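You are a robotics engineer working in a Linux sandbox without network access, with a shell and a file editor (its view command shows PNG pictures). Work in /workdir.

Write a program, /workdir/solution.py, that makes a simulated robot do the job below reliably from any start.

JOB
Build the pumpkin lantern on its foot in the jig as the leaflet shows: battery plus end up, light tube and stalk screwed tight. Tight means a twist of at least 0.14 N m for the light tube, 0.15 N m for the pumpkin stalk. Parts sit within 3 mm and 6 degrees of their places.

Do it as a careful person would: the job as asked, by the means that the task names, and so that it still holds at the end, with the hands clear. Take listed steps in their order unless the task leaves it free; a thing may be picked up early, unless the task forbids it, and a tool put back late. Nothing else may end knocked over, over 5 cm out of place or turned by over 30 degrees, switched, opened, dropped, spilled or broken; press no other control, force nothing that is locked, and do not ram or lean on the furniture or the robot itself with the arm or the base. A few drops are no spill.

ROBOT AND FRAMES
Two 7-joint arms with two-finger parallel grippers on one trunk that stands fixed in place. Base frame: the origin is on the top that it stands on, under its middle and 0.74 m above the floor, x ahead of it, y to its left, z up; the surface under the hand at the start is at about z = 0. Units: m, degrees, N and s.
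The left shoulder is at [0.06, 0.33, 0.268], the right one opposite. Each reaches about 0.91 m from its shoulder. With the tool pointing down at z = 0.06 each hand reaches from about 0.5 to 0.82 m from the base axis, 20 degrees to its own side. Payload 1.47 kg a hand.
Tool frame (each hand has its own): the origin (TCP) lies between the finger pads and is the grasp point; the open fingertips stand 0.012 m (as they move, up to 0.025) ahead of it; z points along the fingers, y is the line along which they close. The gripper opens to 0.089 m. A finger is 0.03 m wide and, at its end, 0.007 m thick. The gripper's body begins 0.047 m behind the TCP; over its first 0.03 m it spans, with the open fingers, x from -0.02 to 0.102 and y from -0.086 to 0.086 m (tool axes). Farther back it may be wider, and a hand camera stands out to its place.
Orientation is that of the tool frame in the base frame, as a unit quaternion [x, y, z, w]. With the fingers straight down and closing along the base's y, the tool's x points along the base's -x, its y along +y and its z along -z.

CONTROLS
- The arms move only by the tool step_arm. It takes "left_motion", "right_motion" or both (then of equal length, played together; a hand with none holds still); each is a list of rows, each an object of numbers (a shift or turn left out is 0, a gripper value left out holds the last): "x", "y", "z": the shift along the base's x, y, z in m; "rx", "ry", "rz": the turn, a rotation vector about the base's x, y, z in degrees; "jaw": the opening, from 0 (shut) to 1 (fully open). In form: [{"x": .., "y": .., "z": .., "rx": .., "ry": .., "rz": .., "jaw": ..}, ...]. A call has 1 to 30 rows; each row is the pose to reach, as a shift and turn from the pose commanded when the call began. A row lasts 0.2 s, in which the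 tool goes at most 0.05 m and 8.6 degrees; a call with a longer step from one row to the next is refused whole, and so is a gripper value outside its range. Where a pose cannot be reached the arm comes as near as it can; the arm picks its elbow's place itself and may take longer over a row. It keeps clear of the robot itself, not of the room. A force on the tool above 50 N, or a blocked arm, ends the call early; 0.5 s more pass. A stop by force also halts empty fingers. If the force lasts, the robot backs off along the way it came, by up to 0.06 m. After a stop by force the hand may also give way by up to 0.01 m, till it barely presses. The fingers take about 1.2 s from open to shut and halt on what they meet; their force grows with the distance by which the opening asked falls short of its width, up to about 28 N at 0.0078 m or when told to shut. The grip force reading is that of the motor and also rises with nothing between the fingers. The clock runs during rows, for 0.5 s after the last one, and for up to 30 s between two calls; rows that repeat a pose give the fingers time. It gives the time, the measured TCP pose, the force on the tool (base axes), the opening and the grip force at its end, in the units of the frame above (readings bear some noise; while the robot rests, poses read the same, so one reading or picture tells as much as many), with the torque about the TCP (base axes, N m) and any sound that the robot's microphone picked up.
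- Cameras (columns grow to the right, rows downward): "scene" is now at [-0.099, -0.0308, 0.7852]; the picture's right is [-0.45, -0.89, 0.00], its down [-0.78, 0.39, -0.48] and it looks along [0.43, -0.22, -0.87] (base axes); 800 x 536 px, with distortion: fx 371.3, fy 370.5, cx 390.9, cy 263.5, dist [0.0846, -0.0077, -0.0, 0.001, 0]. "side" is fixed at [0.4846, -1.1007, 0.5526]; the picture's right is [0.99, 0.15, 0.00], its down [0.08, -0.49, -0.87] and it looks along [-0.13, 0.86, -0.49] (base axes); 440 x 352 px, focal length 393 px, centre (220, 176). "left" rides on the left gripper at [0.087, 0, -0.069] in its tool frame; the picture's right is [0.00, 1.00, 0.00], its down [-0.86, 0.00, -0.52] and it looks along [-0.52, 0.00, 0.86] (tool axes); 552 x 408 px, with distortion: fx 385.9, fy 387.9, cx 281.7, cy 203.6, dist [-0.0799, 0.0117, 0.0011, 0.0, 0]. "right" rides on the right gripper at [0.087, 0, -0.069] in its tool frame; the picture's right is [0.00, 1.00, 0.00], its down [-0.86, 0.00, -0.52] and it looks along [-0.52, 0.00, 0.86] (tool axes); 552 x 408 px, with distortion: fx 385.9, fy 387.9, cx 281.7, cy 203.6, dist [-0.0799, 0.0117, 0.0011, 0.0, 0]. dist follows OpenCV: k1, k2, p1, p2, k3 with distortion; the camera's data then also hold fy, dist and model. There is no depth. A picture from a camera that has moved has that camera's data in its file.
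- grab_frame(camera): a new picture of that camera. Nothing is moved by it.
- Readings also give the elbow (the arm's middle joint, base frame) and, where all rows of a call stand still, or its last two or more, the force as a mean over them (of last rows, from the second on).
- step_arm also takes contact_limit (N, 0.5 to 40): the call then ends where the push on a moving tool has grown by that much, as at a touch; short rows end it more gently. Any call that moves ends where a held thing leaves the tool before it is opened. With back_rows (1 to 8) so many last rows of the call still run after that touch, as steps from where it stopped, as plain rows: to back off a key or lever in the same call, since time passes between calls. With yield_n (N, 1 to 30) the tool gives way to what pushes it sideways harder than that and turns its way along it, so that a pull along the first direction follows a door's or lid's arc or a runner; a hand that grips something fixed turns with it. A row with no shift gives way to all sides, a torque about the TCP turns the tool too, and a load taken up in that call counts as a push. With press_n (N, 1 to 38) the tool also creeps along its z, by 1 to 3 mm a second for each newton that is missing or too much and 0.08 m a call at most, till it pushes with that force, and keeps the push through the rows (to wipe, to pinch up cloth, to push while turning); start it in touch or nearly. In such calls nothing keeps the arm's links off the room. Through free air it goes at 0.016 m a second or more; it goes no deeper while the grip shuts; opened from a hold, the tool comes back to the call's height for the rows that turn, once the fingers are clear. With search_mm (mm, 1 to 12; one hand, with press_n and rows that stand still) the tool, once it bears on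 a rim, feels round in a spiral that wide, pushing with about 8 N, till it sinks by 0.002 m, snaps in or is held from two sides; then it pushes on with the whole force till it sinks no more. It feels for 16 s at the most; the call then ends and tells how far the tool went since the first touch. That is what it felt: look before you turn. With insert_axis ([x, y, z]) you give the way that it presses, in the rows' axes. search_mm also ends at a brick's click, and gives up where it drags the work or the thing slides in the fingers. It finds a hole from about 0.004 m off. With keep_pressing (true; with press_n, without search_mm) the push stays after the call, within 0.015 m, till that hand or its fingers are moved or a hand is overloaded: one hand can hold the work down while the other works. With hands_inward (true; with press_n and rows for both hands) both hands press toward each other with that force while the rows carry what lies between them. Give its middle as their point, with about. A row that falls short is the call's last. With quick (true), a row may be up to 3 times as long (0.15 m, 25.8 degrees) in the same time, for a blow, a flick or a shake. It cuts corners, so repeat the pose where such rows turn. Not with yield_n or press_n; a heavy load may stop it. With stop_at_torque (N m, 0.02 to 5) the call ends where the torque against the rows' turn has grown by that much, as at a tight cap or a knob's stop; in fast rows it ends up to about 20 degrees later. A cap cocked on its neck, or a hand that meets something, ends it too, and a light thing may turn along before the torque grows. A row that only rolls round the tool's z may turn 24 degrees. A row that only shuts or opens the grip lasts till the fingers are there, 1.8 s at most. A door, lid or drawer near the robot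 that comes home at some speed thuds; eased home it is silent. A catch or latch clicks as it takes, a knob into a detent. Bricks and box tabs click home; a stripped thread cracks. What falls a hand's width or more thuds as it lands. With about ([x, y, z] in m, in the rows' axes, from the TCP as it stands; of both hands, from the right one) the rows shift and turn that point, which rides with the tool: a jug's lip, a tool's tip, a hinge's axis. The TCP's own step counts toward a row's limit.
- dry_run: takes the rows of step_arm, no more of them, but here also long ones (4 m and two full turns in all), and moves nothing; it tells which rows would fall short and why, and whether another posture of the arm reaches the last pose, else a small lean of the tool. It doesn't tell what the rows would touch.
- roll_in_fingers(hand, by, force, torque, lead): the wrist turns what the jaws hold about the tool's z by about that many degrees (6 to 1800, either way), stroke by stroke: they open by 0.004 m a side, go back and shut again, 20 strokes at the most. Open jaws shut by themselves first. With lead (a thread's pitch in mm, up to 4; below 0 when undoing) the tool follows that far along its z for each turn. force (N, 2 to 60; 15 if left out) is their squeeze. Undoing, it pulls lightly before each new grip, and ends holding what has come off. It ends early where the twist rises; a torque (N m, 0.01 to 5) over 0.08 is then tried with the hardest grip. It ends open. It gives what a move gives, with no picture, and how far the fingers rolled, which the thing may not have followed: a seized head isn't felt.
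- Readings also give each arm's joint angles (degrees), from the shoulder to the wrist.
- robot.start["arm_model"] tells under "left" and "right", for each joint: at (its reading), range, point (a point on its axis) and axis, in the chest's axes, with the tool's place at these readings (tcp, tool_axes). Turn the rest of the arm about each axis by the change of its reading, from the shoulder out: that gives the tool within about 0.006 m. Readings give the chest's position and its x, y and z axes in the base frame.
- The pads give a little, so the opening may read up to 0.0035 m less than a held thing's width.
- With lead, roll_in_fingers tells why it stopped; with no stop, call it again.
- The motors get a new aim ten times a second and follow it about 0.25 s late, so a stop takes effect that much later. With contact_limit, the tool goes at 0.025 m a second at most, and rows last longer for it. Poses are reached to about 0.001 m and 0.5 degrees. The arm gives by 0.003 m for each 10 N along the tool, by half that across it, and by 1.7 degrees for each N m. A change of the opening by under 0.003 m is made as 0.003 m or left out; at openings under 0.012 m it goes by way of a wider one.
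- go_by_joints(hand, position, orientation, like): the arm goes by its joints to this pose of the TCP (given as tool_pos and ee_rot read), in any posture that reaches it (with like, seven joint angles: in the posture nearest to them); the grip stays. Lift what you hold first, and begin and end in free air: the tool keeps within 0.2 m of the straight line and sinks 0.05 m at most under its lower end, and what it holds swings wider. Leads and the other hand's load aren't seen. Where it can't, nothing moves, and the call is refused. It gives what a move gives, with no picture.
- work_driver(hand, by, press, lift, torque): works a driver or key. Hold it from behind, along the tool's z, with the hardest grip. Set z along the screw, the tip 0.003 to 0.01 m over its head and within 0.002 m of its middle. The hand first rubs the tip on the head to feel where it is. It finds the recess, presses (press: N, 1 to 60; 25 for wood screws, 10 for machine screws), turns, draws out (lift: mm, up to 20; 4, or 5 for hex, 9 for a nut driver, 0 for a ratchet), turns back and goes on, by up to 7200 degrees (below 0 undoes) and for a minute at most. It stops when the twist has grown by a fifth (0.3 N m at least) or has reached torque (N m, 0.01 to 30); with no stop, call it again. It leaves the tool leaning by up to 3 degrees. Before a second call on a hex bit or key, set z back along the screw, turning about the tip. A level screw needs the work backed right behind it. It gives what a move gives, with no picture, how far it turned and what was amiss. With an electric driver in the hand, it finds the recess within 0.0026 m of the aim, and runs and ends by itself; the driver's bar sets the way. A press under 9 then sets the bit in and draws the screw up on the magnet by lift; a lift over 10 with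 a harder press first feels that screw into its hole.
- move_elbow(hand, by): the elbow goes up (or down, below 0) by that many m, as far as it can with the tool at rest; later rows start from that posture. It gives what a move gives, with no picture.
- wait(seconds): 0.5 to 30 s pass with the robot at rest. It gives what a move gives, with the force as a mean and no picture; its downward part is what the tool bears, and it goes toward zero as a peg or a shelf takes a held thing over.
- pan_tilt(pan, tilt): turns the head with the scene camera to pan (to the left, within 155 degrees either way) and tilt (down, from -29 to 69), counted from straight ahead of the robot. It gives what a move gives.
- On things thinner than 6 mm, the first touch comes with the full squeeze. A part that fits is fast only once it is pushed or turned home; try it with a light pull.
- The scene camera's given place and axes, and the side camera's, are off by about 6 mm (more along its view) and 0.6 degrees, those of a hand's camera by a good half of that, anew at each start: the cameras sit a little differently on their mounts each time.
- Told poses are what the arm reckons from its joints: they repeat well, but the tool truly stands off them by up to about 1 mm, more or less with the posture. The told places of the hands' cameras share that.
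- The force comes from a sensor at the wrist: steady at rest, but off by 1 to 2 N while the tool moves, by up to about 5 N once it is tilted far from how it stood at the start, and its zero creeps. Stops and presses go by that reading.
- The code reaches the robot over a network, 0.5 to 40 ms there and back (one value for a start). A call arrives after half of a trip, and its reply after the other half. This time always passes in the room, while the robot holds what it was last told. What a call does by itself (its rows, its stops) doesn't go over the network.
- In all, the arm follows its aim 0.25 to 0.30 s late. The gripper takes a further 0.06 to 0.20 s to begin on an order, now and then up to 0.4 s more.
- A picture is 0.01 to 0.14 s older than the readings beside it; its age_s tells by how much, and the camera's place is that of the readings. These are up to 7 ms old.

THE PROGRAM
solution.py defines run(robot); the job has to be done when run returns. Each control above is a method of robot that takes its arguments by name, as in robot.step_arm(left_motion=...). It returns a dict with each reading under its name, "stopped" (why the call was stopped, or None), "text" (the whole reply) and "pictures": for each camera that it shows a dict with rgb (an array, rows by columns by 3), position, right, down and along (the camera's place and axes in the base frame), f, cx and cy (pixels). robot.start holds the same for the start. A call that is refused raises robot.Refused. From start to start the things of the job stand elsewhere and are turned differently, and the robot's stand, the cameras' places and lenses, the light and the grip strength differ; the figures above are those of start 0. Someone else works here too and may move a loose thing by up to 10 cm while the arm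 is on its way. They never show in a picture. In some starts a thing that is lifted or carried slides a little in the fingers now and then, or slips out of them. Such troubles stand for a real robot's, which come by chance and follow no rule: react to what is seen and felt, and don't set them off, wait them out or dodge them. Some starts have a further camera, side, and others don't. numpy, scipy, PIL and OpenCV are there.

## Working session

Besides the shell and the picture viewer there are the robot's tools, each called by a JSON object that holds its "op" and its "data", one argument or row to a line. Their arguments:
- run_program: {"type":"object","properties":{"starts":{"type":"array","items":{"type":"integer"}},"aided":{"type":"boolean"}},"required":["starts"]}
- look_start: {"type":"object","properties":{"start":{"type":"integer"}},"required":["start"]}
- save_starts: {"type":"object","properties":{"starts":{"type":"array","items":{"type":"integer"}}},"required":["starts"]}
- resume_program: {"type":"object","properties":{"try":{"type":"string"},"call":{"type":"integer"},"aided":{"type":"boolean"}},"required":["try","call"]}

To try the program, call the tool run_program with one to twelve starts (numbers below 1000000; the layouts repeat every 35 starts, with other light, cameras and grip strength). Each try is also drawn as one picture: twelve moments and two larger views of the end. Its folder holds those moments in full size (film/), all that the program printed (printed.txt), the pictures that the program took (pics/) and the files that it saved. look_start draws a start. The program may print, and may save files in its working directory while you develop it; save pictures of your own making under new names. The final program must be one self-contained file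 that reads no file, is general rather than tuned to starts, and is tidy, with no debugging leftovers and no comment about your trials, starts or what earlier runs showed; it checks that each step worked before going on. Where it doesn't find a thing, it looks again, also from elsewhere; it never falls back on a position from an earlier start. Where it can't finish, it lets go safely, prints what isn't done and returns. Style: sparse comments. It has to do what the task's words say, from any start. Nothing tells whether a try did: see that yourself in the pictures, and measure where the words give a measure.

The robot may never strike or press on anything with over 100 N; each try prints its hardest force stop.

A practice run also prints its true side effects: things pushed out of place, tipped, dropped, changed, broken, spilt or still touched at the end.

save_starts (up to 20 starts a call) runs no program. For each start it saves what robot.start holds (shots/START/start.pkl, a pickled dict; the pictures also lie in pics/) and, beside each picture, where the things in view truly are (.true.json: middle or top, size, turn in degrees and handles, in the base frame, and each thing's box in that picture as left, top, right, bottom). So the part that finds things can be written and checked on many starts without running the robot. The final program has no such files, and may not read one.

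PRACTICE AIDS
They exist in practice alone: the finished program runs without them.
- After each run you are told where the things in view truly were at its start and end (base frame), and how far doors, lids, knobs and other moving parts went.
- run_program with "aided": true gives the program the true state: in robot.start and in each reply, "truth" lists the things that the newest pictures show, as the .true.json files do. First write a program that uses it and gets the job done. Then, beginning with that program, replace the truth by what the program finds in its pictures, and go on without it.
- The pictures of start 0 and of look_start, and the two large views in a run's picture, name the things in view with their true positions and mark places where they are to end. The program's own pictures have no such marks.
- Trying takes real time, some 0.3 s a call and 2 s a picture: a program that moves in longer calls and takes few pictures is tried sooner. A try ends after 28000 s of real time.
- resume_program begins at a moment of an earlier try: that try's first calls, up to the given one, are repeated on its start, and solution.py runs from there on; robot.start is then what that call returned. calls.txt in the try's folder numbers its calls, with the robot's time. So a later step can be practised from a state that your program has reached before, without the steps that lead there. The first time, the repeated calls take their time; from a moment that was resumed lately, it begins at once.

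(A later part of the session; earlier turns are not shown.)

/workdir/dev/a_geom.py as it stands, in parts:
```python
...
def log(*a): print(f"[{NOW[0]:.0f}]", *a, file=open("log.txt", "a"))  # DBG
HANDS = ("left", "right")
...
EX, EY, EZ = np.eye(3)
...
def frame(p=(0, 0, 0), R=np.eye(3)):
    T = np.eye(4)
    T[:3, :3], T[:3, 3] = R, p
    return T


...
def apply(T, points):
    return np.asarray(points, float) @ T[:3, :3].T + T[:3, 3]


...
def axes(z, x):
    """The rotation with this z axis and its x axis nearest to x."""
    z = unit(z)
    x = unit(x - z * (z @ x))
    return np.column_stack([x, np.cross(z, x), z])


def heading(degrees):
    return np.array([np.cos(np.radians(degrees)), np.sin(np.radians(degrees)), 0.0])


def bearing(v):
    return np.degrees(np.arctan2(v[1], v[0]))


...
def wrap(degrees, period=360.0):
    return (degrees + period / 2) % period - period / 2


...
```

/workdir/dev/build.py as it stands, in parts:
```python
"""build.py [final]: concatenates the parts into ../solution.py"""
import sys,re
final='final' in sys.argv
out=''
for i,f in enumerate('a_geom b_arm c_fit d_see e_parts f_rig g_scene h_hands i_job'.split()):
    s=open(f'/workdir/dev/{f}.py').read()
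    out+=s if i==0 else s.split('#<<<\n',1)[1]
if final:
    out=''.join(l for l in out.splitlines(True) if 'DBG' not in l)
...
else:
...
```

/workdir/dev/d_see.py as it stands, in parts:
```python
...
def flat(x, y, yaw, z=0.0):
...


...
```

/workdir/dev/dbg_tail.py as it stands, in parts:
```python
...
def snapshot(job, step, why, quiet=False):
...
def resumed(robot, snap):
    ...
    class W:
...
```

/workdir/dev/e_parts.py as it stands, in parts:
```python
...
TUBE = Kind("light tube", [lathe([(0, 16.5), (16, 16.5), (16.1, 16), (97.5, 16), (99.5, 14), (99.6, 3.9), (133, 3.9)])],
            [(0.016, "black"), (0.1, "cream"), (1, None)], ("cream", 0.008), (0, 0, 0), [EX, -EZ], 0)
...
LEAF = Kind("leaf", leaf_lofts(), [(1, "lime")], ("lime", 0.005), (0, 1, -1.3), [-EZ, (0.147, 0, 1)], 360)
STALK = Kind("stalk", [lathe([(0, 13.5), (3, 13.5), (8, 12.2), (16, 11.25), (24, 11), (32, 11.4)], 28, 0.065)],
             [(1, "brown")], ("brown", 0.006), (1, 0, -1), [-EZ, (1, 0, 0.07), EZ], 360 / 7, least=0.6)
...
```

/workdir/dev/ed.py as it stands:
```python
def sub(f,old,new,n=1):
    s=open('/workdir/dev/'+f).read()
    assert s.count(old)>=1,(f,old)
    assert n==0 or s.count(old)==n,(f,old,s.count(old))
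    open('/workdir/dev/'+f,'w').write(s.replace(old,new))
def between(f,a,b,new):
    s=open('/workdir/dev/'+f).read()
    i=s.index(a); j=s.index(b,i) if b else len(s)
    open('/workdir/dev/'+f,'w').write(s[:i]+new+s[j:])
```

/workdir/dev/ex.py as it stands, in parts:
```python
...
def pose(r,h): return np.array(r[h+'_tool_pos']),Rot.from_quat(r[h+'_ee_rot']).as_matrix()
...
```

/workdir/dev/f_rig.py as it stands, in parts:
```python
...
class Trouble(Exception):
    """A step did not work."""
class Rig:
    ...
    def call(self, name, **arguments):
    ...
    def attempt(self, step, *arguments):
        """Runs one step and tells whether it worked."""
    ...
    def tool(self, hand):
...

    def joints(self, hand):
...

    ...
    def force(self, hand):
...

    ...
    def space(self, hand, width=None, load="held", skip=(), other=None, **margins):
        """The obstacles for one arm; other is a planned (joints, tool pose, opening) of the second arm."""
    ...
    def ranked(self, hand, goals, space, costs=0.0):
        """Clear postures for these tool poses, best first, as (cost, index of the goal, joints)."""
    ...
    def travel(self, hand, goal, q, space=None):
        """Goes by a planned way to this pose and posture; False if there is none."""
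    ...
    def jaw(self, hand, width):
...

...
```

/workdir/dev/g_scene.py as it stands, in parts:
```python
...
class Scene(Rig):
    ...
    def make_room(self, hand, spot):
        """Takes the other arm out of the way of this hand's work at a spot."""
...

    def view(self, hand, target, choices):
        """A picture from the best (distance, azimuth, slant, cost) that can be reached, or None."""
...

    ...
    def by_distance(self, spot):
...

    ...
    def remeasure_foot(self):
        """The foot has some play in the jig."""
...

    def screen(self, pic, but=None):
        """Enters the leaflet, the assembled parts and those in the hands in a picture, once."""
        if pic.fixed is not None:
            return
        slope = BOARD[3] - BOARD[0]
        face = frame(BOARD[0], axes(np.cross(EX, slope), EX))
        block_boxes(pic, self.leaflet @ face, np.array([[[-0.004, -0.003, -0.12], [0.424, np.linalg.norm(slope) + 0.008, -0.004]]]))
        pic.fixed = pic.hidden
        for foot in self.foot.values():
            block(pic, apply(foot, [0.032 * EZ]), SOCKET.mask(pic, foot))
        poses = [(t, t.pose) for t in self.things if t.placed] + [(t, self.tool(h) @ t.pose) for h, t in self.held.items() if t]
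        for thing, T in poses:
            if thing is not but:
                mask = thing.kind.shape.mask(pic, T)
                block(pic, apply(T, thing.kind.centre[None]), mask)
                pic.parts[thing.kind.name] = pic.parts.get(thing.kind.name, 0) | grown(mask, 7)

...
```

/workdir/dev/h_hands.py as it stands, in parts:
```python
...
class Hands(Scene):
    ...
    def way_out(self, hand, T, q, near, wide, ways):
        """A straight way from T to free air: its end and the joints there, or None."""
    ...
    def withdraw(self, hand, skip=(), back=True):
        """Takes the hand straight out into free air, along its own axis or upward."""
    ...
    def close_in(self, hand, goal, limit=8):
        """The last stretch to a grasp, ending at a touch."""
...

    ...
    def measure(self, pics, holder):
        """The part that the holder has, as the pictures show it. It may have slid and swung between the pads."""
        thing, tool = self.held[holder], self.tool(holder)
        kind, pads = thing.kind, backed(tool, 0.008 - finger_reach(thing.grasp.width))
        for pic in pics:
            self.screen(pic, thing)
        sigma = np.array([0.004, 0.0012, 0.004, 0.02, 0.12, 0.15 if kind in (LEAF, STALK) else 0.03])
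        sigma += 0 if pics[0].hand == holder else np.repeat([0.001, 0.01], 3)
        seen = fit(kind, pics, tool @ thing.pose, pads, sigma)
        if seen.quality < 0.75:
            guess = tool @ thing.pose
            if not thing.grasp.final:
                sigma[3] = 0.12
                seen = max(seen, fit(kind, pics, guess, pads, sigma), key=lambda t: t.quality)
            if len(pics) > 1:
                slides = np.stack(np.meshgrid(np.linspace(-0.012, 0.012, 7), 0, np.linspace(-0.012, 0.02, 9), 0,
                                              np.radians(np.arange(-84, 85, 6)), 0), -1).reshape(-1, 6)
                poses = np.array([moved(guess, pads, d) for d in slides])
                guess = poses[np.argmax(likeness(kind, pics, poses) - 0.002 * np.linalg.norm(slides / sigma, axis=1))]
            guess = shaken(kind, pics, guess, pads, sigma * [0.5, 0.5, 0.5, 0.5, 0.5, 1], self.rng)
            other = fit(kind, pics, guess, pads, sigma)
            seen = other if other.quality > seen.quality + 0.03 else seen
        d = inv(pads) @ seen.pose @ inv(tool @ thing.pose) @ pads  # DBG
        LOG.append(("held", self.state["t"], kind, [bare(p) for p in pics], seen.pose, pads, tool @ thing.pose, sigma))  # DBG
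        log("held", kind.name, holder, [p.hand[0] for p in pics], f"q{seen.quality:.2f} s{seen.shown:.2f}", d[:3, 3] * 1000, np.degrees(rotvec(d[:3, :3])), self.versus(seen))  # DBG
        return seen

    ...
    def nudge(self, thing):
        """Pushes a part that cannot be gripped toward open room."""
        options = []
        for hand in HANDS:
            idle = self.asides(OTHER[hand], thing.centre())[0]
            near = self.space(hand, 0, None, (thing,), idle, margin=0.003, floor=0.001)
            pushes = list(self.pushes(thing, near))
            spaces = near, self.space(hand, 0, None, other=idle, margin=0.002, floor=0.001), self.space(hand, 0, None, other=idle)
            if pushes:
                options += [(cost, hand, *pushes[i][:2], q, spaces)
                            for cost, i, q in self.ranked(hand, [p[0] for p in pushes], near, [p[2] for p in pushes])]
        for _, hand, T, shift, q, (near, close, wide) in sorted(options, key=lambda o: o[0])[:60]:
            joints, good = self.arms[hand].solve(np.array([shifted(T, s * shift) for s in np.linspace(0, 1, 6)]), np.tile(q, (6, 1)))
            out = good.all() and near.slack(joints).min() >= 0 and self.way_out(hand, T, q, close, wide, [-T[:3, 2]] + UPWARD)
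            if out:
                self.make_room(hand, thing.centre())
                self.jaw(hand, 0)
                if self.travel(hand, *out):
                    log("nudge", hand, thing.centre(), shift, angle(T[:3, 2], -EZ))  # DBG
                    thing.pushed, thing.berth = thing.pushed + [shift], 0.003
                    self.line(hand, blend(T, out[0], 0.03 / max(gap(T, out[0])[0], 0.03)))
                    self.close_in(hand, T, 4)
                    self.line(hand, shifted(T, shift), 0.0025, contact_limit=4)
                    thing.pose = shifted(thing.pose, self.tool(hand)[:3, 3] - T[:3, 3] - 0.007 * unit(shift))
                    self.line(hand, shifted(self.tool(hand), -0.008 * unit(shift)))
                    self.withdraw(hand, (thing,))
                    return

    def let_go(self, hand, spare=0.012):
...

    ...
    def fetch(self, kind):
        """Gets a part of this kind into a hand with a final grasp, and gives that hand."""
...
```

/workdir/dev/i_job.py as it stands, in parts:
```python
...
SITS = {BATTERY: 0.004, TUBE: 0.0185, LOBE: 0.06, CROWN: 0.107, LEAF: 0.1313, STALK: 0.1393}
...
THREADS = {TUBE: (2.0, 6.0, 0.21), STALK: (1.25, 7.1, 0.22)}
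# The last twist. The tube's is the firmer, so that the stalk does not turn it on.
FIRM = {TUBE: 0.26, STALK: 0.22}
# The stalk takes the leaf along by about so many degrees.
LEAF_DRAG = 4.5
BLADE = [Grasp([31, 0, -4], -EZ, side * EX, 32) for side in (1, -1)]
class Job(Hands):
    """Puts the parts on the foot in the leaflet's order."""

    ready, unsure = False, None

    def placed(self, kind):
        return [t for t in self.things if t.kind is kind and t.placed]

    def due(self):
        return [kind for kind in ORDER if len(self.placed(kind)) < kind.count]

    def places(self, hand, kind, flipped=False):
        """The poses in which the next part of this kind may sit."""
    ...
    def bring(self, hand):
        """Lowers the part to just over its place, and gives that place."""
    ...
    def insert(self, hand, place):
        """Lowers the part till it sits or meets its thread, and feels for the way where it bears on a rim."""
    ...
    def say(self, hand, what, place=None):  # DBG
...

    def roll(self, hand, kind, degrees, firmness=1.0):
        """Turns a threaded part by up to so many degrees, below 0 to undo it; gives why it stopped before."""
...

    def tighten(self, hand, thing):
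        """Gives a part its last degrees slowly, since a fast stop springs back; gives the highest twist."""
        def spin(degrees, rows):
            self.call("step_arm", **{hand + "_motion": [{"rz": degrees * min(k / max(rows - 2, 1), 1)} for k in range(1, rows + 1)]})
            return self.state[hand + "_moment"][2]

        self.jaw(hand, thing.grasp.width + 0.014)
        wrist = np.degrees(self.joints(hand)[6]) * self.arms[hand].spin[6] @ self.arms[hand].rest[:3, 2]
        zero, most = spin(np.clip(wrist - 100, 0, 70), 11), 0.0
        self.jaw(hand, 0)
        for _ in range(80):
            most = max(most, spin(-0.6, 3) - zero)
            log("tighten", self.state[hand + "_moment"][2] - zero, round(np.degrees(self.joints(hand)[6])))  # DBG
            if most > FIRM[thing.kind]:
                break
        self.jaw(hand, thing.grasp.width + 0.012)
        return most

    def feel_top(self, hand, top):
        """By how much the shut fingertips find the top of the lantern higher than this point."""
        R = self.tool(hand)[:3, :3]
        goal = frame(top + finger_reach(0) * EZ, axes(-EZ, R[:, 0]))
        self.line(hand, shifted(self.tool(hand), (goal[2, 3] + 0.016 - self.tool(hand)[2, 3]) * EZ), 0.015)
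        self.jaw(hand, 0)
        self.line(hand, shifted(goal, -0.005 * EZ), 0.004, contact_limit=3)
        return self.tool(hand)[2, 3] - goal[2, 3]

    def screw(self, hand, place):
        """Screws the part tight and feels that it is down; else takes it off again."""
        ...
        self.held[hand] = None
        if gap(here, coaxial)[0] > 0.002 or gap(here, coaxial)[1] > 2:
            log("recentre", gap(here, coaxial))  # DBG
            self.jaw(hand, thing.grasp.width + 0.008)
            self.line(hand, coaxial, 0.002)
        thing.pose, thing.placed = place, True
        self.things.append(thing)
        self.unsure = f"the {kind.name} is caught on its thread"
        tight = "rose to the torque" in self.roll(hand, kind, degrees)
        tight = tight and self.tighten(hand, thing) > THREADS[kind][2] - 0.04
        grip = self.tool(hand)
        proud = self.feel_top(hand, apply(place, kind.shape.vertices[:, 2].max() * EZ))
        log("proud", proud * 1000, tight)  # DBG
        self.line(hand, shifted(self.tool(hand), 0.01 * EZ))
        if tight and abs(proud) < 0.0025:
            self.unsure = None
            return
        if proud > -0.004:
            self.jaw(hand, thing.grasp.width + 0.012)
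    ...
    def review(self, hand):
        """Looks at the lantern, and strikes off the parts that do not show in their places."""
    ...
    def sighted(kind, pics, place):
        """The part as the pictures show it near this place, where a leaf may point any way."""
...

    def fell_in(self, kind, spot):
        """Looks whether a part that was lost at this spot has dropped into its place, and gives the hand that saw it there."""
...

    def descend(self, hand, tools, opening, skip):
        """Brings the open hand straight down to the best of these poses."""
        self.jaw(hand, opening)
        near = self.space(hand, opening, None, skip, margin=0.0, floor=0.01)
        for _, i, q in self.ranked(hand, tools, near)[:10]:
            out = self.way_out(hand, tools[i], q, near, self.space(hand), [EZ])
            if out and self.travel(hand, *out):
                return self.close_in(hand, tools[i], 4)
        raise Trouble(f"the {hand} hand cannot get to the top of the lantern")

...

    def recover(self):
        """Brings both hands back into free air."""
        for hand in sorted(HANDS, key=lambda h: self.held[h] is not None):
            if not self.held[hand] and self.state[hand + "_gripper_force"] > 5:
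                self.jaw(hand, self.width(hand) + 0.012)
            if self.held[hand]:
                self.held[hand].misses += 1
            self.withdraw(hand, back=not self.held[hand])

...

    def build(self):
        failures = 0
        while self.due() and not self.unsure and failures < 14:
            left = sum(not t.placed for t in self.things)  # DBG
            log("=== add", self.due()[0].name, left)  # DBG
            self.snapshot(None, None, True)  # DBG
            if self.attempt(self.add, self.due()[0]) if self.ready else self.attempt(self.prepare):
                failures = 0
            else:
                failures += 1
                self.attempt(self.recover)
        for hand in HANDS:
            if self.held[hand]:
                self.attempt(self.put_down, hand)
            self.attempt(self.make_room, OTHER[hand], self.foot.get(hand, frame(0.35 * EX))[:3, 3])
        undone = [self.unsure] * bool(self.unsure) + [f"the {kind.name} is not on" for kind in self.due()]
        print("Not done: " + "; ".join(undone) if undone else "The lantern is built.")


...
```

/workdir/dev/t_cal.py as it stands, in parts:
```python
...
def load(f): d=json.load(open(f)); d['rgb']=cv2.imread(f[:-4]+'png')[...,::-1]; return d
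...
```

```bash
cd /workdir/dev; cp i_job.py ../bak/i_job_0024.py; cat > /tmp/e.py <<'EOF'
import sys; sys.path.insert(0,'/workdir/dev')
from ed import *
f='/workdir/dev/i_job.py'
s=open(f).read()
a=s.index('    def tighten(self, hand, thing):'); b=s.index('    def feel_top(')
s=s[:a]+'''    def spin(self, hand, degrees, rows):
        """Turns the hand about the plumb and lets it settle; gives the twist on it."""
        self.call("step_arm", **{hand + "_motion": [{"rz": degrees * min(k / (rows - 2), 1)} for k in range(1, rows + 1)]})
        return self.state[hand + "_moment"][2]

    def wrist(self, hand):
        """The last joint's angle, counted in the sense of tightening."""
        return np.degrees(self.joints(hand)[6]) * self.arms[hand].spin[6] @ self.arms[hand].rest[:3, 2]

    def tighten(self, hand, thing):
        """Gives a part its last degrees slowly, since a fast stop springs back; tells whether it is tight."""
        self.jaw(hand, thing.grasp.width + 0.014)
        zero, most = self.spin(hand, np.clip(self.wrist(hand) - 70, 0, 100), 14), 0.0
        self.jaw(hand, 0)
        for _ in range(140):
            most = max(most, self.spin(hand, -0.6, 3) - zero)
            log("tighten", self.state[hand + "_moment"][2] - zero, round(self.wrist(hand)), self.yaws(_))  # DBG
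            if most > FIRM[thing.kind]:
                break
        self.jaw(hand, thing.grasp.width + 0.012)
        return most > THREADS[thing.kind][2] - 0.04

    def yaws(self, k=0):  # DBG
        if k % 5: return ""  # DBG
        truth = self.robot.grab_frame(camera="scene").get("truth") if "truth" in self.robot.start else None  # DBG
        return {t["name"][-5:]: t["yaw"] for t in truth or [] if t["name"][-4:] in ("leaf", "foot", "tube", "talk", "rown")}  # DBG

'''+s[b:]
s=s.replace('''        tight = "rose to the torque" in self.roll(hand, kind, degrees)
        tight = tight and self.tighten(hand, thing) > THREADS[kind][2] - 0.04
''','''        tight = "rose to the torque" in self.roll(hand, kind, degrees) and self.tighten(hand, thing)
''')
a=s.index('    def descend(self'); b=s.index('    def recover(')
s=s[:a]+'''    def descend(self, hand, tools, opening):
        """Brings the open hand straight down to the best of these poses at the top of the lantern."""
        self.jaw(hand, opening)
        near = self.space(hand, opening, None, self.placed(LEAF) + self.placed(STALK), margin=0.0, floor=0.01)
        for _, i, q in self.ranked(hand, tools, near)[:10]:
            out = self.way_out(hand, tools[i], q, near, self.space(hand), [EZ])
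            if out and self.travel(hand, *out):
                return self.close_in(hand, tools[i], 4)
        raise Trouble(f"the {hand} hand cannot get to the top of the lantern")

    def ascend(self, hand):
        self.withdraw(hand, self.placed(LEAF) + self.placed(STALK), back=False)

    def leaf_yaw(self, hand):
        """Looks at the leaf, and gives the degrees by which it points off the foot's x axis."""
        leaf, = self.placed(LEAF)
        place = self.foot[hand] @ flat(0, 0, 0, SITS[LEAF])
        for k in range(5):
            pic = self.view(hand, apply(leaf.pose, 0.02 * EX), [
                (d, bearing(leaf.pose[:3, 0]) + a, s, abs(abs(a) - 180) / 90 + s / 20 + 10 * d + self.rng.uniform(0, k))
                for d in (0.2, 0.25, 0.31) for a in range(-180, 180, 30) for s in (8, 18, 30)])
            if pic:
                self.screen(pic, [t for t in self.things if t.kind is not STALK])
                seen = self.sighted(LEAF, [pic], place)
                yaw = bearing(place[:3, :3].T @ seen.pose[:3, 0])
                log("leaf", f"q{seen.quality:.2f} s{seen.shown:.2f} yaw {yaw:.1f}", (seen.pose - place)[:3, 3] * 1000, self.yaws(), round(bearing(self.foot[hand][:3, 0]), 1))  # DBG
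                if seen.quality > 0.5:
                    leaf.pose = place @ flat(0, 0, yaw)
                    return yaw
        raise Trouble("the leaf is not seen on the lantern")

    def turn_leaf(self, hand, wanted, allowed):
        """Turns the loose leaf by its blade till it points so many degrees off the foot's x axis."""
        leaf, = self.placed(LEAF)
        for _ in range(7):
            by = float(np.clip(wrap(wanted - self.leaf_yaw(hand)), -45, 45))
            if abs(by) < allowed:
                return
            self.descend(hand, [leaf.pose @ grasp.pose for grasp in BLADE], 0.046)
            self.jaw(hand, 0.031)
            rows = int(abs(by) / 3) + 1
            self.call("step_arm", **{hand + "_motion": [{"rz": by * min((n + 1) / rows, 1)} for n in range(rows + 2)]},
                      about=(leaf.pose - self.tool(hand))[:3, 3].tolist())
            self.say(hand, "turned")  # DBG
            self.jaw(hand, 0.046)
            leaf.pose = leaf.pose @ flat(0, 0, by)
            self.ascend(hand)
        raise Trouble("the leaf does not turn")

    def straddle_stalk(self, hand):
        stalk, = self.placed(STALK)
        at = apply(self.foot[hand], (SITS[STALK] + stalk.grasp.pose[2, 3]) * EZ)
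        self.descend(hand, [frame(at, axes(-EZ, heading(a))) for a in range(0, 360, 30)], stalk.grasp.width + 0.014)
        return stalk

    def ease(self, hand):
        """Undoes the stalk by a little, which frees the leaf."""
        stalk = self.straddle_stalk(hand)
        self.spin(hand, np.clip(self.wrist(hand) + 100, -70, 0), 11)
        self.eased = True
        self.jaw(hand, 0)
        for k in range(20):  # DBG
            log("ease", self.spin(hand, 2.5, 3), self.yaws(k % 2))  # DBG
        self.jaw(hand, stalk.grasp.width + 0.012)
        self.ascend(hand)

    def finish(self):
        """The stalk takes the leaf along as it tightens. So it is eased and the leaf set ahead, till that ends right."""
        spot = self.foot["left"][:3, 3]
        hand = self.by_distance(spot)[self.failures % 2]
        self.make_room(hand, spot)
        for k in range(2):
            self.leaf_yaw(hand)
            self.ease(hand)
            self.attempt(self.turn_leaf, hand, 8, 1.5)
            self.tighten(hand, self.straddle_stalk(hand))
            self.ascend(hand)
        self.leaf_yaw(hand)
        self.finished = True

    def add(self, kind):
        hand = self.lost and self.fell_in(*self.lost)
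        if not hand:
            hand = self.fetch(kind)
            place = self.bring(hand)
            self.insert(hand, place)
            if kind in THREADS:
                self.screw(hand, place)
            else:
                thing = self.let_go(hand, 0.006)
                thing.pose, thing.placed = place, True
            self.withdraw(hand, self.placed(kind), back=False)
        if kind is LEAF and not self.attempt(self.turn_leaf, hand, LEAF_DRAG, 3):
            self.withdraw(hand, back=False)
        if kind is TUBE:
            self.remeasure_foot()
        elif kind not in self.due() and kind is not STALK:
            self.review(hand)

'''+s[b:]
a=s.index('    def build(self'); b=s.index('        for hand in HANDS:\n            if self.held[hand]:\n                self.attempt(self.put_down')
s=s[:a]+'''    def build(self):
        while not self.finished and not self.unsure and self.failures < 20:
            left = sum(not t.placed for t in self.things)  # DBG
            log("=== add", [k.name for k in self.due()[:1]], left)  # DBG
            self.snapshot(None, None, True)  # DBG
            step = [self.prepare] if not self.ready else [self.add, self.due()[0]] if self.due() else [self.finish]
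            if self.attempt(*step):
                self.failures = 0
            else:
                self.failures += 1
                self.attempt(self.recover)
'''+s[b:]
s=s.replace("    ready, unsure = False, None\n","    ready, finished, eased, unsure, failures = False, False, False, None, 0\n")
open(f,'w').write(s)
sub('/workdir/dev/g_scene.py','def screen(self, pic, but=None):','def screen(self, pic, but=()):')
sub('/workdir/dev/g_scene.py','if thing is not but:','if thing not in but:')
sub('/workdir/dev/h_hands.py','self.screen(pic, thing)','self.screen(pic, [thing])')
EOF
python3 /tmp/e.py; cat > /tmp/r.py <<'EOF'
import glob
def run(robot):
    t = robot.start['t']; tools = np.array(robot.start['left_tool_pos'])
    for f in glob.glob('/workdir/runs/039_*/step_%04.0f.pkl' % t):
        d = pickle.load(open(f, 'rb'))
        if np.allclose(d['state']['left_tool_pos'], tools, atol=0.002):
            return finish(resumed(robot, f[len('/workdir/runs/'):]))
    print('no snap')
EOF
python3 build.py /tmp/r.py; cd ..; for r in 039_start29 039_start17; do ls runs/$r | grep step | tail -1; done; grep -n " 77[0-2]\." runs/039_start17/calls.txt
```

```text
2522 lines
step_0740.pkl
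step_0771.pkl
456:456 770.2 s go_by_joints
457:457 771.3 s wait
458:458 771.3 s grab_frameTraceback (most recent call last):
  File "/tmp/e.py", line 154, in <module>
    sub('/workdir/dev/g_scene.py','def screen(self, pic, but=None):','def screen(self, pic, but=()):')
    ~~~^^^^^^^^^^^^^^^^^^^^^^^^^^^^^^^^^^^^^^^^^^^^^^^^^^^^^^^^^^^^^^^^^^^^^^^^^^^^^^^^^^^^^^^^^^^^^^^
  File "/workdir/dev/ed.py", line 2, in sub
    s=open('/workdir/dev/'+f).read()
      ~~~~^^^^^^^^^^^^^^^^^^^
FileNotFoundError: [Errno 2] No such file or directory: '/workdir/dev//workdir/dev/g_scene.py'
```

```bash
cd /workdir/dev; python3 - <<'EOF'
from ed import *
sub('g_scene.py','def screen(self, pic, but=None):','def screen(self, pic, but=()):')
sub('g_scene.py','if thing is not but:','if thing not in but:')
sub('h_hands.py','self.screen(pic, thing)','self.screen(pic, [thing])')
EOF
python3 build.py /tmp/r.py
```

```text
2522 lines
```

{"op": "resume_program", "data": {
  "try": "039_start29",
  "call": 435,
  "aided": true
}}

```text
start 29: the program ran to its end; ended at 1425 s after 440 calls; force stops 0; side effects: none; picture: runs/040_start29/film.png
truly, at the start (base frame, m): battery middle [0.371, 0.363, 0.025], turned 173.0 degrees; pumpkin lobe middle [0.499, 0.404, 0.019], turned -41.0 degrees; pumpkin lobe middle [0.197, 0.25, 0.019], turned 31.0 degrees; pumpkin lobe middle [0.66, 0.33, 0.019], turned 168.0 degrees; pumpkin lobe middle [0.526, 0.21, 0.019], turned -27.0 degrees; pumpkin lobe middle [0.416, 0.298, 0.019], turned 96.0 degrees; pumpkin lobe middle [0.284, 0.152, 0.019], turned -124.0 degrees; pumpkin crown middle [0.755, 0.451, 0.012], turned -87.0 degrees; pumpkin leaf middle [0.144, -0.038, 0.004], turned -131.0 degrees; light tube middle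 [0.353, 0.029, 0.016], turned -121.0 degrees; pumpkin stalk middle [0.407, -0.175, 0.016], turned -9.0 degrees; lantern leaflet middle [0.632, 0.007, 0.133], turned -126.0 degrees; lantern foot middle [0.375, 0.191, 0.016], turned -135.0 degrees
truly, at the end (base frame, m): battery middle [0.374, 0.191, 0.029], turned 114.0 degrees; pumpkin lobe middle [0.33, 0.205, 0.06], turned 163.0 degrees; pumpkin lobe middle [0.364, 0.236, 0.06], turned 103.0 degrees; pumpkin lobe middle [0.408, 0.222, 0.061], turned 42.0 degrees; pumpkin lobe middle [0.418, 0.177, 0.061], turned -18.0 degrees; pumpkin lobe middle [0.341, 0.16, 0.06], turned -137.0 degrees; pumpkin lobe middle [0.384, 0.146, 0.061], turned -77.0 degrees; pumpkin crown middle [0.374, 0.192, 0.119], turned 147.0 degrees; pumpkin leaf middle [0.357, 0.18, 0.135], turned -147.0 degrees; light tube middle [0.374, 0.191, 0.085], turned 163.0 degrees; pumpkin stalk middle [0.374, 0.191, 0.155], turned 46.0 degrees
turn_leaf: the leaf does not turn
turn_leaf: the leaf does not turn
The lantern is built.
```

```bash
cd /workdir; cut -c1-220 runs/040_start29/log.txt | grep -v "forces\|] grip" | sed "s/'//g" | awk '/tighten|] ease/{ if(NF>4){printf "%s ", $3; for(i=4;i<=NF;i++) if($i ~ /leaf:|talk:|foot:|rown:/) printf "%s%s", substr($i,index($i,":")-4,1), $(i+1); printf " | "} else printf "%.2f ", $3; t=1; next} {if(t){print ""; t=0}; print}'
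```

```text
[0] === add [stalk] 2
[750] pick stalk right q0.88 d0.1 a0.0 tilt0 w0.023 True [ 0.41 -0.17  0.01] [13.76 15.  ] | err [ 0.95 -0.06  0.01] tilt 0/0
[760] held stalk right [r] q0.64 s0.87 [-0.05 -1.46  1.2 ] [0.11 1.24 0.97] | err [-0.49  1.84 -1.06] tilt 1/0
[770] held stalk right [r, l] q0.76 s0.57 [ 0.87 -1.52  0.37] [ 0.11 -0.22  0.97] | err [ 0.3   1.9  -0.26] tilt 0/0
[775] down right [0.46 0.5  6.7 ] F [-0.2  1.9  0.4] M [0.02 0.03 0.01] 0.0235 True []
[775] recentre (np.float64(0.002154934138253506), np.float64(0.48616291055275845))
[838] roll right [  0.11   0.57 180.04] F [ 0.2  0.1 -0.2] M [0.   0.03 0.  ] 0.0353 False [fingers rolled: 1010.0, strokes: 7]
[899] roll right [  0.47   0.37 177.44] F [ 0.3  0.2 -0.1] M [-0.01  0.05  0.01] 0.0353 False [fingers rolled: 890.0, strokes: 6]
[934] stopped roll_in_fingers the twist at the wrist rose to the torque asked for
[934] roll right [  0.1   -1.06 176.54] F [-0.1 -0.1 -0.3] M [0.02 0.   0.01] 0.0355 True [fingers rolled: 264.0, strokes: 4]
0.08 r154.0,l-136.0,t56.0,f-136.0} | 0.07 0.06 0.12 0.17 0.19 r153.0,l-138.0,t54.0,f-137.0} | 0.21 0.21 0.19 0.24 
[956] proud -0.714160280198356 True
[958] === add [] 1
[962] leaf q0.90 s0.52 yaw -1.0 [ 0.19  0.38 -1.22] {crown: 153.0,  leaf: -138.0,  tube: 163.0, stalk: 53.0,  foot: -137.0} -137.1
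-0.03 r155.0,l-136.0,t55.0,f-135.0} | -0.15 -0.14 r159.0,l-131.0,t60.0,f-133.0} | -0.17 -0.15 r163.0,l-127.0,t65.0,f-133.0} | -0.14 -0.12 r168.0,l-123.0,t70.0,f-133.0} | -0.10 -0.09 r172.0,l-118.0,t75.0,f-133.0} | -0.08 -0.07 r177.0,l-113.0,t80.0,f-133.0} | -0.05 -0.04 r-178.0,l-108.0,t85.0,f-133.0} | -0.01 0.0 r-173.0,l-103.0,t90.0,f-133.0} | -0.03 0.0 r-168.0,l-98.0,t95.0,f-133.0} | -0.01 -0.01 r-163.0,l-93.0,t100.0,f-133.0} | -0.01 
[1000] leaf q0.00 s0.00 yaw 60.0 [0. 0. 0.] {crown: -160.0,  leaf: -90.0,  tube: -151.0, stalk: 103.0,  foot: -133.0} -137.1
[1002] leaf q0.00 s0.00 yaw 60.0 [0. 0. 0.] {crown: -160.0,  leaf: -90.0,  tube: -151.0, stalk: 103.0,  foot: -133.0} -137.1
[1004] leaf q0.92 s0.51 yaw 45.8 [ 0.97  1.   -0.69] {crown: -160.0,  leaf: -90.0,  tube: -151.0, stalk: 103.0,  foot: -133.0} -137.1
[1015] turned right [ 30.12   4.33 152.35] F [ 1.2 -1.8  1.4] M [ 0.03 -0.03 -0.01] 0.0319 False []
[1022] leaf q0.90 s0.53 yaw 22.1 [-0.02  0.38 -0.88] {crown: 175.0,  leaf: -115.0,  tube: -175.0, stalk: 79.0,  foot: -136.0} -137.1
[1033] turned right [ 30.44   5.4  153.15] F [ 1.8 -0.8  1.8] M [ 0.02 -0.03 -0.03] 0.0319 False []
[1040] leaf q0.90 s0.52 yaw 21.0 [ 0.67 -0.55 -1.19] {crown: 173.0,  leaf: -117.0,  tube: -176.0, stalk: 77.0,  foot: -136.0} -137.1
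[1050] turned right [ 30.6    4.84 152.85] F [ 2.2 -0.2  1.8] M [ 0.05 -0.06 -0.02] 0.0319 False []
[1058] leaf q0.93 s0.52 yaw 19.6 [ 0.8  -0.53 -1.42] {crown: 172.0,  leaf: -118.0,  tube: -177.0, stalk: 76.0,  foot: -137.0} -137.1
[1068] turned right [ 30.4    4.34 153.05] F [ 2.1 -1.5  2.2] M [ 0.01 -0.08 -0.03] 0.0319 False []
[1075] leaf q0.89 s0.52 yaw 18.6 [ 0.71 -0.63 -1.32] {crown: 171.0,  leaf: -119.0,  tube: -178.0, stalk: 75.0,  foot: -137.0} -137.1
[1085] turned right [ 29.9    4.54 153.35] F [ 2.5 -1.2  1.2] M [ 0.01 -0.08 -0.01] 0.0319 False []
[1092] leaf q0.87 s0.52 yaw 17.1 [ 0.62 -0.6  -1.09] {crown: 170.0,  leaf: -121.0,  tube: -179.0, stalk: 74.0,  foot: -137.0} -137.1
[1103] turned right [ 30.22   5.47 152.35] F [ 2.3 -1.7  1.6] M [-0.05 -0.07 -0.02] 0.0319 False []
[1110] leaf q0.75 s0.52 yaw 17.9 [-0.3 -0.1 -1.3] {crown: 168.0,  leaf: -122.0,  tube: -180.0, stalk: 73.0,  foot: -137.0} -137.1
[1120] turned right [ 30.12   6.38 152.45] F [ 2.5 -1.2  0. ] M [ 0.04 -0.16  0.  ] 0.0319 False []
[1123] TROUBLE turn_leaf the leaf does not turn | turn_leaf:2370
0.1 r167.0,l-124.0,t72.0,f-137.0} | 0.13 0.14 0.12 0.12 0.14 r164.0,l-126.0,t69.0,f-137.0} | 0.15 0.14 0.14 0.16 0.14 r162.0,l-129.0,t66.0,f-137.0} | 0.15 0.16 0.17 0.16 0.19 r160.0,l-131.0,t63.0,f-137.0} | 0.16 0.16 0.16 0.16 0.16 r158.0,l-134.0,t60.0,f-137.0} | 0.20 0.16 0.16 0.21 0.18 r156.0,l-136.0,t58.0,f-137.0} | 0.17 0.18 0.25 
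[1172] leaf q0.91 s0.52 yaw -0.2 [-0.07  0.44 -1.36] {crown: 155.0,  leaf: -137.0,  tube: 168.0, stalk: 56.0,  foot: -137.0} -137.1
-0.02 r157.0,l-135.0,t58.0,f-135.0} | -0.12 -0.18 r161.0,l-131.0,t63.0,f-133.0} | -0.13 -0.12 r166.0,l-126.0,t68.0,f-133.0} | -0.12 -0.09 r171.0,l-121.0,t73.0,f-133.0} | -0.08 -0.07 r175.0,l-116.0,t78.0,f-133.0} | -0.05 -0.04 r-180.0,l-111.0,t83.0,f-133.0} | -0.03 -0.02 r-175.0,l-106.0,t88.0,f-133.0} | -0.01 -0.03 r-170.0,l-101.0,t93.0,f-133.0} | -0.03 -0.01 r-165.0,l-96.0,t98.0,f-133.0} | -0.03 -0.03 r-160.0,l-91.0,t103.0,f-133.0} | -0.02 
[1210] leaf q0.83 s0.52 yaw 49.5 [-0.32  0.98 -0.91] {crown: -157.0,  leaf: -89.0,  tube: -144.0, stalk: 106.0,  foot: -133.0} -137.1
[1221] turned right [ 31.11   4.23 151.95] F [ 1.1 -1.8  1.3] M [ 0.04 -0.03 -0.03] 0.0319 False []
[1229] leaf q0.94 s0.52 yaw 18.4 [-0.3   0.46 -1.15] {crown: 173.0,  leaf: -118.0,  tube: -174.0, stalk: 76.0,  foot: -135.0} -137.1
[1239] turned right [ 30.62   4.28 152.45] F [ 1.5 -1.7  2.2] M [ 0.04 -0.01 -0.02] 0.0319 False []
[1246] leaf q0.92 s0.52 yaw 18.0 [ 0.53 -0.59 -1.41] {crown: 172.0,  leaf: -120.0,  tube: -175.0, stalk: 75.0,  foot: -136.0} -137.1
[1256] turned right [ 30.4    4.34 152.35] F [ 1.5 -1.8  2.4] M [ 0.01 -0.02 -0.02] 0.0319 False []
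[1264] leaf q0.92 s0.52 yaw 16.9 [ 0.43 -0.62 -1.18] {crown: 171.0,  leaf: -121.0,  tube: -176.0, stalk: 74.0,  foot: -136.0} -137.1
[1274] turned right [ 30.97   4.36 152.55] F [ 1.7 -2.   2.5] M [ 0.04 -0.02 -0.01] 0.0319 False []
[1281] leaf q0.00 s0.00 yaw 28.0 [0. 0. 0.] {crown: 170.0,  leaf: -122.0,  tube: -176.0, stalk: 74.0,  foot: -136.0} -137.1
[1284] leaf q0.00 s0.00 yaw 28.0 [0. 0. 0.] {crown: 170.0,  leaf: -122.0,  tube: -176.0, stalk: 74.0,  foot: -136.0} -137.1
[1286] leaf q0.91 s0.52 yaw 15.7 [ 0.52 -0.31 -1.28] {crown: 170.0,  leaf: -122.0,  tube: -176.0, stalk: 74.0,  foot: -136.0} -137.1
[1296] turned right [ 30.47   4.42 152.05] F [ 1.7 -1.8  2.4] M [ 0.01 -0.01 -0.01] 0.0319 False []
[1304] leaf q0.67 s0.52 yaw 19.3 [-1.04  0.22 -1.08] {crown: 169.0,  leaf: -123.0,  tube: -177.0, stalk: 73.0,  foot: -136.0} -137.1
[1314] turned right [ 30.44   5.26 152.25] F [ 2.6 -1.5  1.2] M [-0.01  0.   -0.02] 0.0319 False []
[1321] leaf q0.93 s0.52 yaw 14.6 [ 0.63 -0.49 -1.18] {crown: 168.0,  leaf: -124.0,  tube: -177.0, stalk: 72.0,  foot: -137.0} -137.1
[1331] turned right [ 29.66   5.31 152.35] F [ 2.7 -1.6  0.9] M [ 0.01  0.02 -0.02] 0.0319 False []
[1333] TROUBLE turn_leaf the leaf does not turn | turn_leaf:2370
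0.07 r168.0,l-124.0,t72.0,f-137.0} | 0.07 0.10 0.09 0.08 0.07 r167.0,l-124.0,t72.0,f-137.0} | 0.10 0.07 0.10 0.11 0.05 r167.0,l-125.0,t71.0,f-137.0} | 0.06 0.05 0.07 0.07 0.1 r167.0,l-125.0,t71.0,f-137.0} | 0.10 0.11 0.11 0.11 0.11 r165.0,l-127.0,t69.0,f-137.0} | 0.12 0.12 0.12 0.13 0.13 r162.0,l-130.0,t66.0,f-137.0} | 0.11 0.15 0.14 0.14 0.14 r160.0,l-133.0,t63.0,f-137.0} | 0.16 0.16 0.15 0.17 0.18 r158.0,l-135.0,t60.0,f-137.0} | 0.16 0.17 0.17 0.16 0.17 r155.0,l-137.0,t57.0,f-137.0} | 0.18 0.21 0.17 0.19 0.18 r154.0,l-139.0,t55.0,f-137.0} | 0.17 0.20 0.18 0.19 0.19 r151.0,l-142.0,t52.0,f-137.0} | 0.20 0.19 0.22 0.20 0.18 r149.0,l-144.0,t49.0,f-137.0} | 0.18 0.18 0.17 0.18 0.19 r147.0,l-147.0,t46.0,f-137.0} | 0.20 0.24 
[1422] leaf q0.89 s0.52 yaw -10.5 [-0.46  0.56 -0.9 ] {crown: 147.0,  leaf: -147.0,  tube: 163.0, stalk: 46.0,  foot: -137.0} -137.1
[1424] TROUBLE run None | 
```

```bash
cd /workdir/dev; python3 - <<'EOF'
from ed import *
sub('i_job.py','FIRM = {TUBE: 0.26, STALK: 0.22}','FIRM = {TUBE: 0.26, STALK: 0.40}')
s=open('i_job.py').read()
a=s.index('        for k in range(2):\n            self.leaf_yaw(hand)'); b=s.index('        self.finished = True')
s=s[:a]+'''        leaf, = self.placed(LEAF)
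        for by in (20, -15, 12):
            self.leaf_yaw(hand)
            self.descend(hand, [leaf.pose @ grasp.pose for grasp in BLADE], 0.046)
            self.jaw(hand, 0)
            self.say(hand, "gripped")
            for k in range(abs(by) // 2):
                self.call("step_arm", **{hand + "_motion": [{"rz": 2.0 * np.sign(by)}] * 3}, about=(leaf.pose - self.tool(hand))[:3, 3].tolist())
                arm = (self.tool(hand) - leaf.pose)[:3, 3]
                log("ease", round(self.state[hand + "_moment"][2] + np.cross(arm, self.force(hand))[2], 2), self.yaws(k % 2))
            self.say(hand, "turned")
            self.jaw(hand, 0.046)
            leaf.pose = leaf.pose @ flat(0, 0, by)
            self.ascend(hand)
        self.leaf_yaw(hand)
        self.tighten(hand, self.straddle_stalk(hand))
        self.ascend(hand)
        self.leaf_yaw(hand)
'''+s[b:]
open('i_job.py','w').write(s)
EOF
python3 build.py /tmp/r.py
cat > lv.sh <<'EOF'
cut -c1-220 /workdir/runs/$1/log.txt | awk -v from="${2:-===}" 'index($0,from){f=1} f' | grep -v "forces\|] grip " | sed "s/'//g" | awk '/] tighten|] ease/{ printf "%.2f ", $3; if(NF>4){ for(i=4;i<=NF;i++) if($i ~ /leaf:|talk:|foot:|rown:|tube:/) printf "%s%d ", substr($i,index($i,":")-3,1), $(i+1); printf "| "}; t=1; next} {if(t){print ""; t=0}; print}'
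EOF
```

```text
2533 lines
```

{"op": "resume_program", "data": {
  "try": "039_start29",
  "call": 435,
  "aided": true
}}

```text
start 29: the program ran to its end; ended at 1364 s after 458 calls; force stops 0; side effects: none; picture: runs/041_start29/film.png
truly, at the start (base frame, m): battery middle [0.371, 0.363, 0.025], turned 173.0 degrees; pumpkin lobe middle [0.499, 0.404, 0.019], turned -41.0 degrees; pumpkin lobe middle [0.197, 0.25, 0.019], turned 31.0 degrees; pumpkin lobe middle [0.66, 0.33, 0.019], turned 168.0 degrees; pumpkin lobe middle [0.526, 0.21, 0.019], turned -27.0 degrees; pumpkin lobe middle [0.416, 0.298, 0.019], turned 96.0 degrees; pumpkin lobe middle [0.284, 0.152, 0.019], turned -124.0 degrees; pumpkin crown middle [0.755, 0.451, 0.012], turned -87.0 degrees; pumpkin leaf middle [0.144, -0.038, 0.004], turned -131.0 degrees; light tube middle [0.353, 0.029, 0.016], turned -121.0 degrees; pumpkin stalk middle [0.407, -0.175, 0.016], turned -9.0 degrees; lantern leaflet middle [0.632, 0.007, 0.133], turned -126.0 degrees; lantern foot middle [0.375, 0.191, 0.016], turned -135.0 degrees
truly, at the end (base frame, m): pumpkin lobe middle [0.331, 0.205, 0.06], turned 163.0 degrees; pumpkin lobe middle [0.365, 0.236, 0.06], turned 102.0 degrees; pumpkin lobe middle [0.409, 0.222, 0.06], turned 42.0 degrees; pumpkin lobe middle [0.419, 0.177, 0.06], turned -18.0 degrees; pumpkin lobe middle [0.341, 0.16, 0.06], turned -137.0 degrees; pumpkin lobe middle [0.385, 0.146, 0.06], turned -78.0 degrees; pumpkin crown middle [0.375, 0.192, 0.119], turned 146.0 degrees; pumpkin leaf middle [0.356, 0.183, 0.135], turned -161.0 degrees; light tube middle [0.375, 0.191, 0.085], turned 163.0 degrees; pumpkin stalk middle [0.375, 0.191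, 0.155], turned 1.0 degrees
The lantern is built.
```

```bash
sh /workdir/dev/lv.sh 041_start29
```

```text
[0] === add [stalk] 2
[750] pick stalk right q0.84 d0.1 a0.0 tilt0 w0.023 True [ 0.41 -0.17  0.01] [13.76 15.  ] | err [ 0.94 -0.27  0.01] tilt 0/0
[761] held stalk right [r] q0.51 s0.89 [ 0.07 -1.14  0.71] [-0.    0.19  1.73] | err [ 0.2  1.1 -1.4] tilt 0/0
[772] held stalk right [r, l] q0.57 s0.60 [ 0.74 -0.86 -0.22] [ 0.14 -0.07  0.27] | err [ 0.71  1.   -0.47] tilt 0/0
[777] down right [0.55 0.19 6.97] F [-0.3 -0.5  0.6] M [0.05 0.   0.02] 0.024 True []
[838] roll right [  0.03   0.92 181.54] F [ 0.   0.2 -0.4] M [-0.02 -0.01  0.01] 0.0355 False [fingers rolled: 1000.0, strokes: 7]
[900] roll right [  0.46   0.79 180.24] F [ 0.1  0.1 -0.5] M [0.   0.01 0.01] 0.0348 False [fingers rolled: 900.0, strokes: 6]
[934] stopped roll_in_fingers the twist at the wrist rose to the torque asked for
[934] roll right [  0.17   1.06 179.24] F [ 0.3  0.1 -0.2] M [0.   0.06 0.01] 0.0343 True [fingers rolled: 264.0, strokes: 4]
0.04 o156 e-136 u166 a61 o-134 | 0.04 0.04 0.05 0.03 0.05 o153 e-139 u163 a59 o-137 | 0.17 0.22 0.17 0.21 0.21 o152 e-140 u163 a56 o-137 | 0.21 0.24 0.22 0.17 0.22 o152 e-141 u163 a54 o-137 | 0.22 0.21 0.22 0.22 0.20 o152 e-142 u163 a53 o-137 | 0.16 0.19 0.21 0.22 0.24 o151 e-142 u163 a51 o-137 | 0.21 0.18 0.20 0.20 0.19 o151 e-143 u163 a50 o-137 | 0.22 0.19 0.17 0.19 0.20 o151 e-143 u163 a49 o-137 | 0.19 0.21 0.07 0.21 0.18 o151 e-144 u163 a48 o-137 | 0.19 0.17 0.17 0.18 0.15 o151 e-144 u163 a47 o-137 | 0.18 0.19 0.19 0.16 0.18 o151 e-145 u163 a46 o-137 | 0.16 0.16 0.16 0.15 0.13 o150 e-145 u163 a46 o-137 | 0.14 0.14 0.15 0.13 0.18 o150 e-145 u163 a45 o-137 | 0.16 0.21 0.18 0.17 0.19 o150 e-145 u163 a45 o-137 | 0.22 0.23 0.19 0.22 0.23 o150 e-146 u163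 a44 o-137 | 0.23 0.25 0.25 0.23 0.25 o150 e-146 u163 a43 o-137 | 0.26 0.24 0.26 0.27 0.26 o150 e-147 u163 a41 o-137 | 0.24 0.23 0.24 0.21 0.24 o149 e-147 u163 a40 o-137 | 0.23 0.22 0.24 0.23 0.22 o149 e-148 u163 a39 o-137 | 0.22 0.23 0.21 0.19 0.22 o149 e-148 u163 a38 o-137 | 0.21 0.21 0.21 0.20 0.20 o149 e-149 u163 a38 o-137 | 0.21 0.17 0.19 0.19 0.20 o149 e-149 u163 a37 o-137 | 0.16 0.18 0.15 0.16 0.17 o149 e-149 u163 a37 o-137 | 0.13 0.14 0.13 0.13 0.14 o149 e-149 u163 a37 o-137 | 0.15 0.17 0.16 0.19 0.20 o149 e-149 u163 a37 o-137 | 0.20 0.16 0.21 0.23 0.23 o149 e-149 u163 a36 o-137 | 0.24 0.25 0.23 0.28 0.27 o148 e-150 u163 a35 o-137 | 0.25 0.27 0.28 0.28 0.28 o148 e-150 u163 a34 o-137 | 0.27 0.25 0.25 0.27 
[1107] proud -0.914160280198334 True
[1109] === add [] 1
[1112] leaf q0.89 s0.52 yaw -13.8 [ 0.12  0.05 -1.15] {crown: 148.0,  leaf: -151.0,  tube: 163.0, stalk: 33.0,  foot: -137.0} -137.1
[1120] gripped right [ 29.88  -6.64 151.85] F [ 0.9 -1.7  0.2] M [-0.02 -0.05 -0.06] 0.0319 False []
-0.04 o150 e-148 u165 a35 o-135 | -0.05 -0.08 o154 e-145 u168 a39 o-133 | -0.09 -0.10 o157 e-141 u170 a42 o-133 | -0.07 -0.08 o161 e-137 u172 a46 o-133 | -0.09 -0.09 o165 e-133 u175 a50 o-133 | -0.09 
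[1132] turned right [ 30.43   3.49 151.85] F [ 1.2 -1.8  0. ] M [ 0.   -0.09 -0.15] 0.0319 False []
[1139] leaf q0.74 s0.52 yaw 8.8 [ 0.29 -0.08 -1.49] {crown: 166.0,  leaf: -131.0,  tube: 176.0, stalk: 52.0,  foot: -133.0} -137.1
[1148] gripped right [ 30.73   4.99 151.65] F [0.1 0.2 0. ] M [-0.02  0.04  0.  ] 0.0319 False []
0.01 o164 e-133 u174 a50 o-135 | 0.03 0.08 o161 e-137 u171 a46 o-137 | 0.08 0.08 o157 e-141 u168 a43 o-137 | 0.08 0.08 o153 e-145 u165 a39 o-137 | 
[1157] turned right [ 30.79  -2.44 151.75] F [ 0.4  1.  -0.3] M [-0.02  0.02  0.1 ] 0.0319 False []
[1164] leaf q0.73 s0.51 yaw -4.4 [-0.19  0.01 -1.16] {crown: 153.0,  leaf: -145.0,  tube: 165.0, stalk: 39.0,  foot: -137.0} -137.1
[1171] gripped right [ 30.72  -2.65 151.85] F [0.1 0.  0.1] M [0.01 0.02 0.  ] 0.0319 False []
-0.02 o155 e-143 u167 a41 o-135 | -0.03 -0.09 o159 e-139 u171 a45 o-133 | -0.07 -0.07 o163 e-135 u173 a48 o-133 | -0.06 
[1178] turned right [ 30.69   4.35 151.85] F [-1.1 -0.1  0.2] M [ 0.    0.08 -0.04] 0.0319 False []
[1184] leaf q0.72 s0.51 yaw 8.1 [-0.33  0.16 -1.25] {crown: 165.0,  leaf: -133.0,  tube: 174.0, stalk: 50.0,  foot: -133.0} -137.1
0.04 o164 e-133 u174 a50 o-133 | 0.02 0.04 0.07 0.11 0.10 o162 e-135 u172 a47 o-135 | 0.10 0.09 0.10 0.09 0.10 o160 e-138 u170 a44 o-137 | 0.11 0.12 0.15 0.15 0.14 o159 e-139 u169 a41 o-137 | 0.15 0.16 0.13 0.14 0.16 o157 e-141 u168 a38 o-137 | 0.13 0.13 0.16 0.16 0.17 o156 e-143 u167 a36 o-137 | 0.18 0.15 0.17 0.15 0.16 o155 e-145 u166 a33 o-137 | 0.16 0.14 0.16 0.17 0.16 o153 e-147 u164 a30 o-137 | 0.14 0.17 0.18 0.16 0.16 o151 e-149 u163 a27 o-137 | 0.18 0.21 0.18 0.22 0.22 o151 e-150 u163 a25 o-137 | 0.21 0.19 0.22 0.13 0.19 o150 e-151 u163 a23 o-137 | 0.15 0.17 0.17 0.25 0.15 o150 e-152 u163 a20 o-137 | 0.21 0.18 0.23 0.24 0.22 o150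 e-153 u163 a18 o-137 | 0.21 0.18 0.26 0.19 0.15 o149 e-154 u163 a15 o-137 | 0.28 0.23 0.26 0.24 0.27 o149 e-155 u163 a14 o-137 | 0.21 0.30 0.20 0.22 0.26 o148 e-156 u163 a12 o-137 | 0.24 0.26 0.24 0.24 0.24 o148 e-156 u163 a10 o-137 | 0.24 0.24 0.24 0.24 0.23 o148 e-157 u163 a9 o-137 | 0.22 0.22 0.22 0.22 0.22 o148 e-157 u163 a9 o-137 | 0.22 0.22 0.21 0.21 0.21 o148 e-157 u163 a8 o-137 | 0.20 0.21 0.19 0.19 0.20 o148 e-158 u163 a8 o-137 | 0.18 0.19 0.18 0.17 0.17 o148 e-158 u163 a7 o-137 | 0.16 0.17 0.16 0.17 0.17 o148 e-158 u163 a7 o-137 | 0.18 0.19 0.20 0.21 0.21 o147 e-158 u163 a7 o-137 | 0.22 0.23 0.24 0.25 0.25 o147 e-158 u163 a6 o-137 | 0.26 0.27 0.29 0.31 0.29 o147 e-159 u163 a5 o-137 | 0.30 0.33 0.31 0.30 0.34 o147 e-159 u163 a3 o-137 | 0.36 0.36 0.30 0.31 0.26 o147 e-160 u163 a2 o-137 | 0.28 0.30 0.25 0.27 
[1361] leaf q0.62 s0.51 yaw -18.3 [-0.24  1.01 -1.17] {crown: 146.0,  leaf: -161.0,  tube: 163.0, stalk: 1.0,  foot: -137.0} -137.1
[1364] TROUBLE run None | 
```

```bash
cd /workdir/dev; cat > /tmp/r.py <<'EOF'
WITH = False
def run(robot):
    job = resumed(robot, '039_start29/step_0740.pkl' if robot.start['t'] > 730 else '039_start29/step_0700.pkl')
    hand = job.fetch(STALK); place = job.bring(hand); job.insert(hand, place)
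    log('at engage', job.yaws())
    thing = job.held[hand]; job.held[hand] = None
    tot = 0
    for k in range(4):
        r = job.call('roll_in_fingers', hand=hand, by=min(900, 2060 - tot), force=20, torque=0.07, lead=1.25)
        tot += r['fingers rolled']; log('rolled', tot, r['stopped'], job.yaws())
        if r['stopped'] or tot > 2040: break
    for rnd in range(3):
        job.jaw(hand, 0.037)
        zero = job.spin(hand, np.clip(job.wrist(hand) - 30, 0, 130), 14)
        job.jaw(hand, 0)
        for k in range(26):
            job.call('step_arm', **{hand + '_motion': [{'rz': -4.0}]})
            m = job.state[hand + '_moment'][2] - zero
            log('tighten', m, 0, job.yaws())
            if m > 0.45: break
        log('round')
        if m > 0.45: break
    job.jaw(hand, 0.037)
EOF
python3 build.py /tmp/r.py; grep -n " 69[89]\.\| 70[01]\." ../runs/039_start29/calls.txt
```

```text
2548 lines
405:405 698.6 s go_by_joints
406:406 699.7 s wait
407:407 699.7 s grab_frame
```

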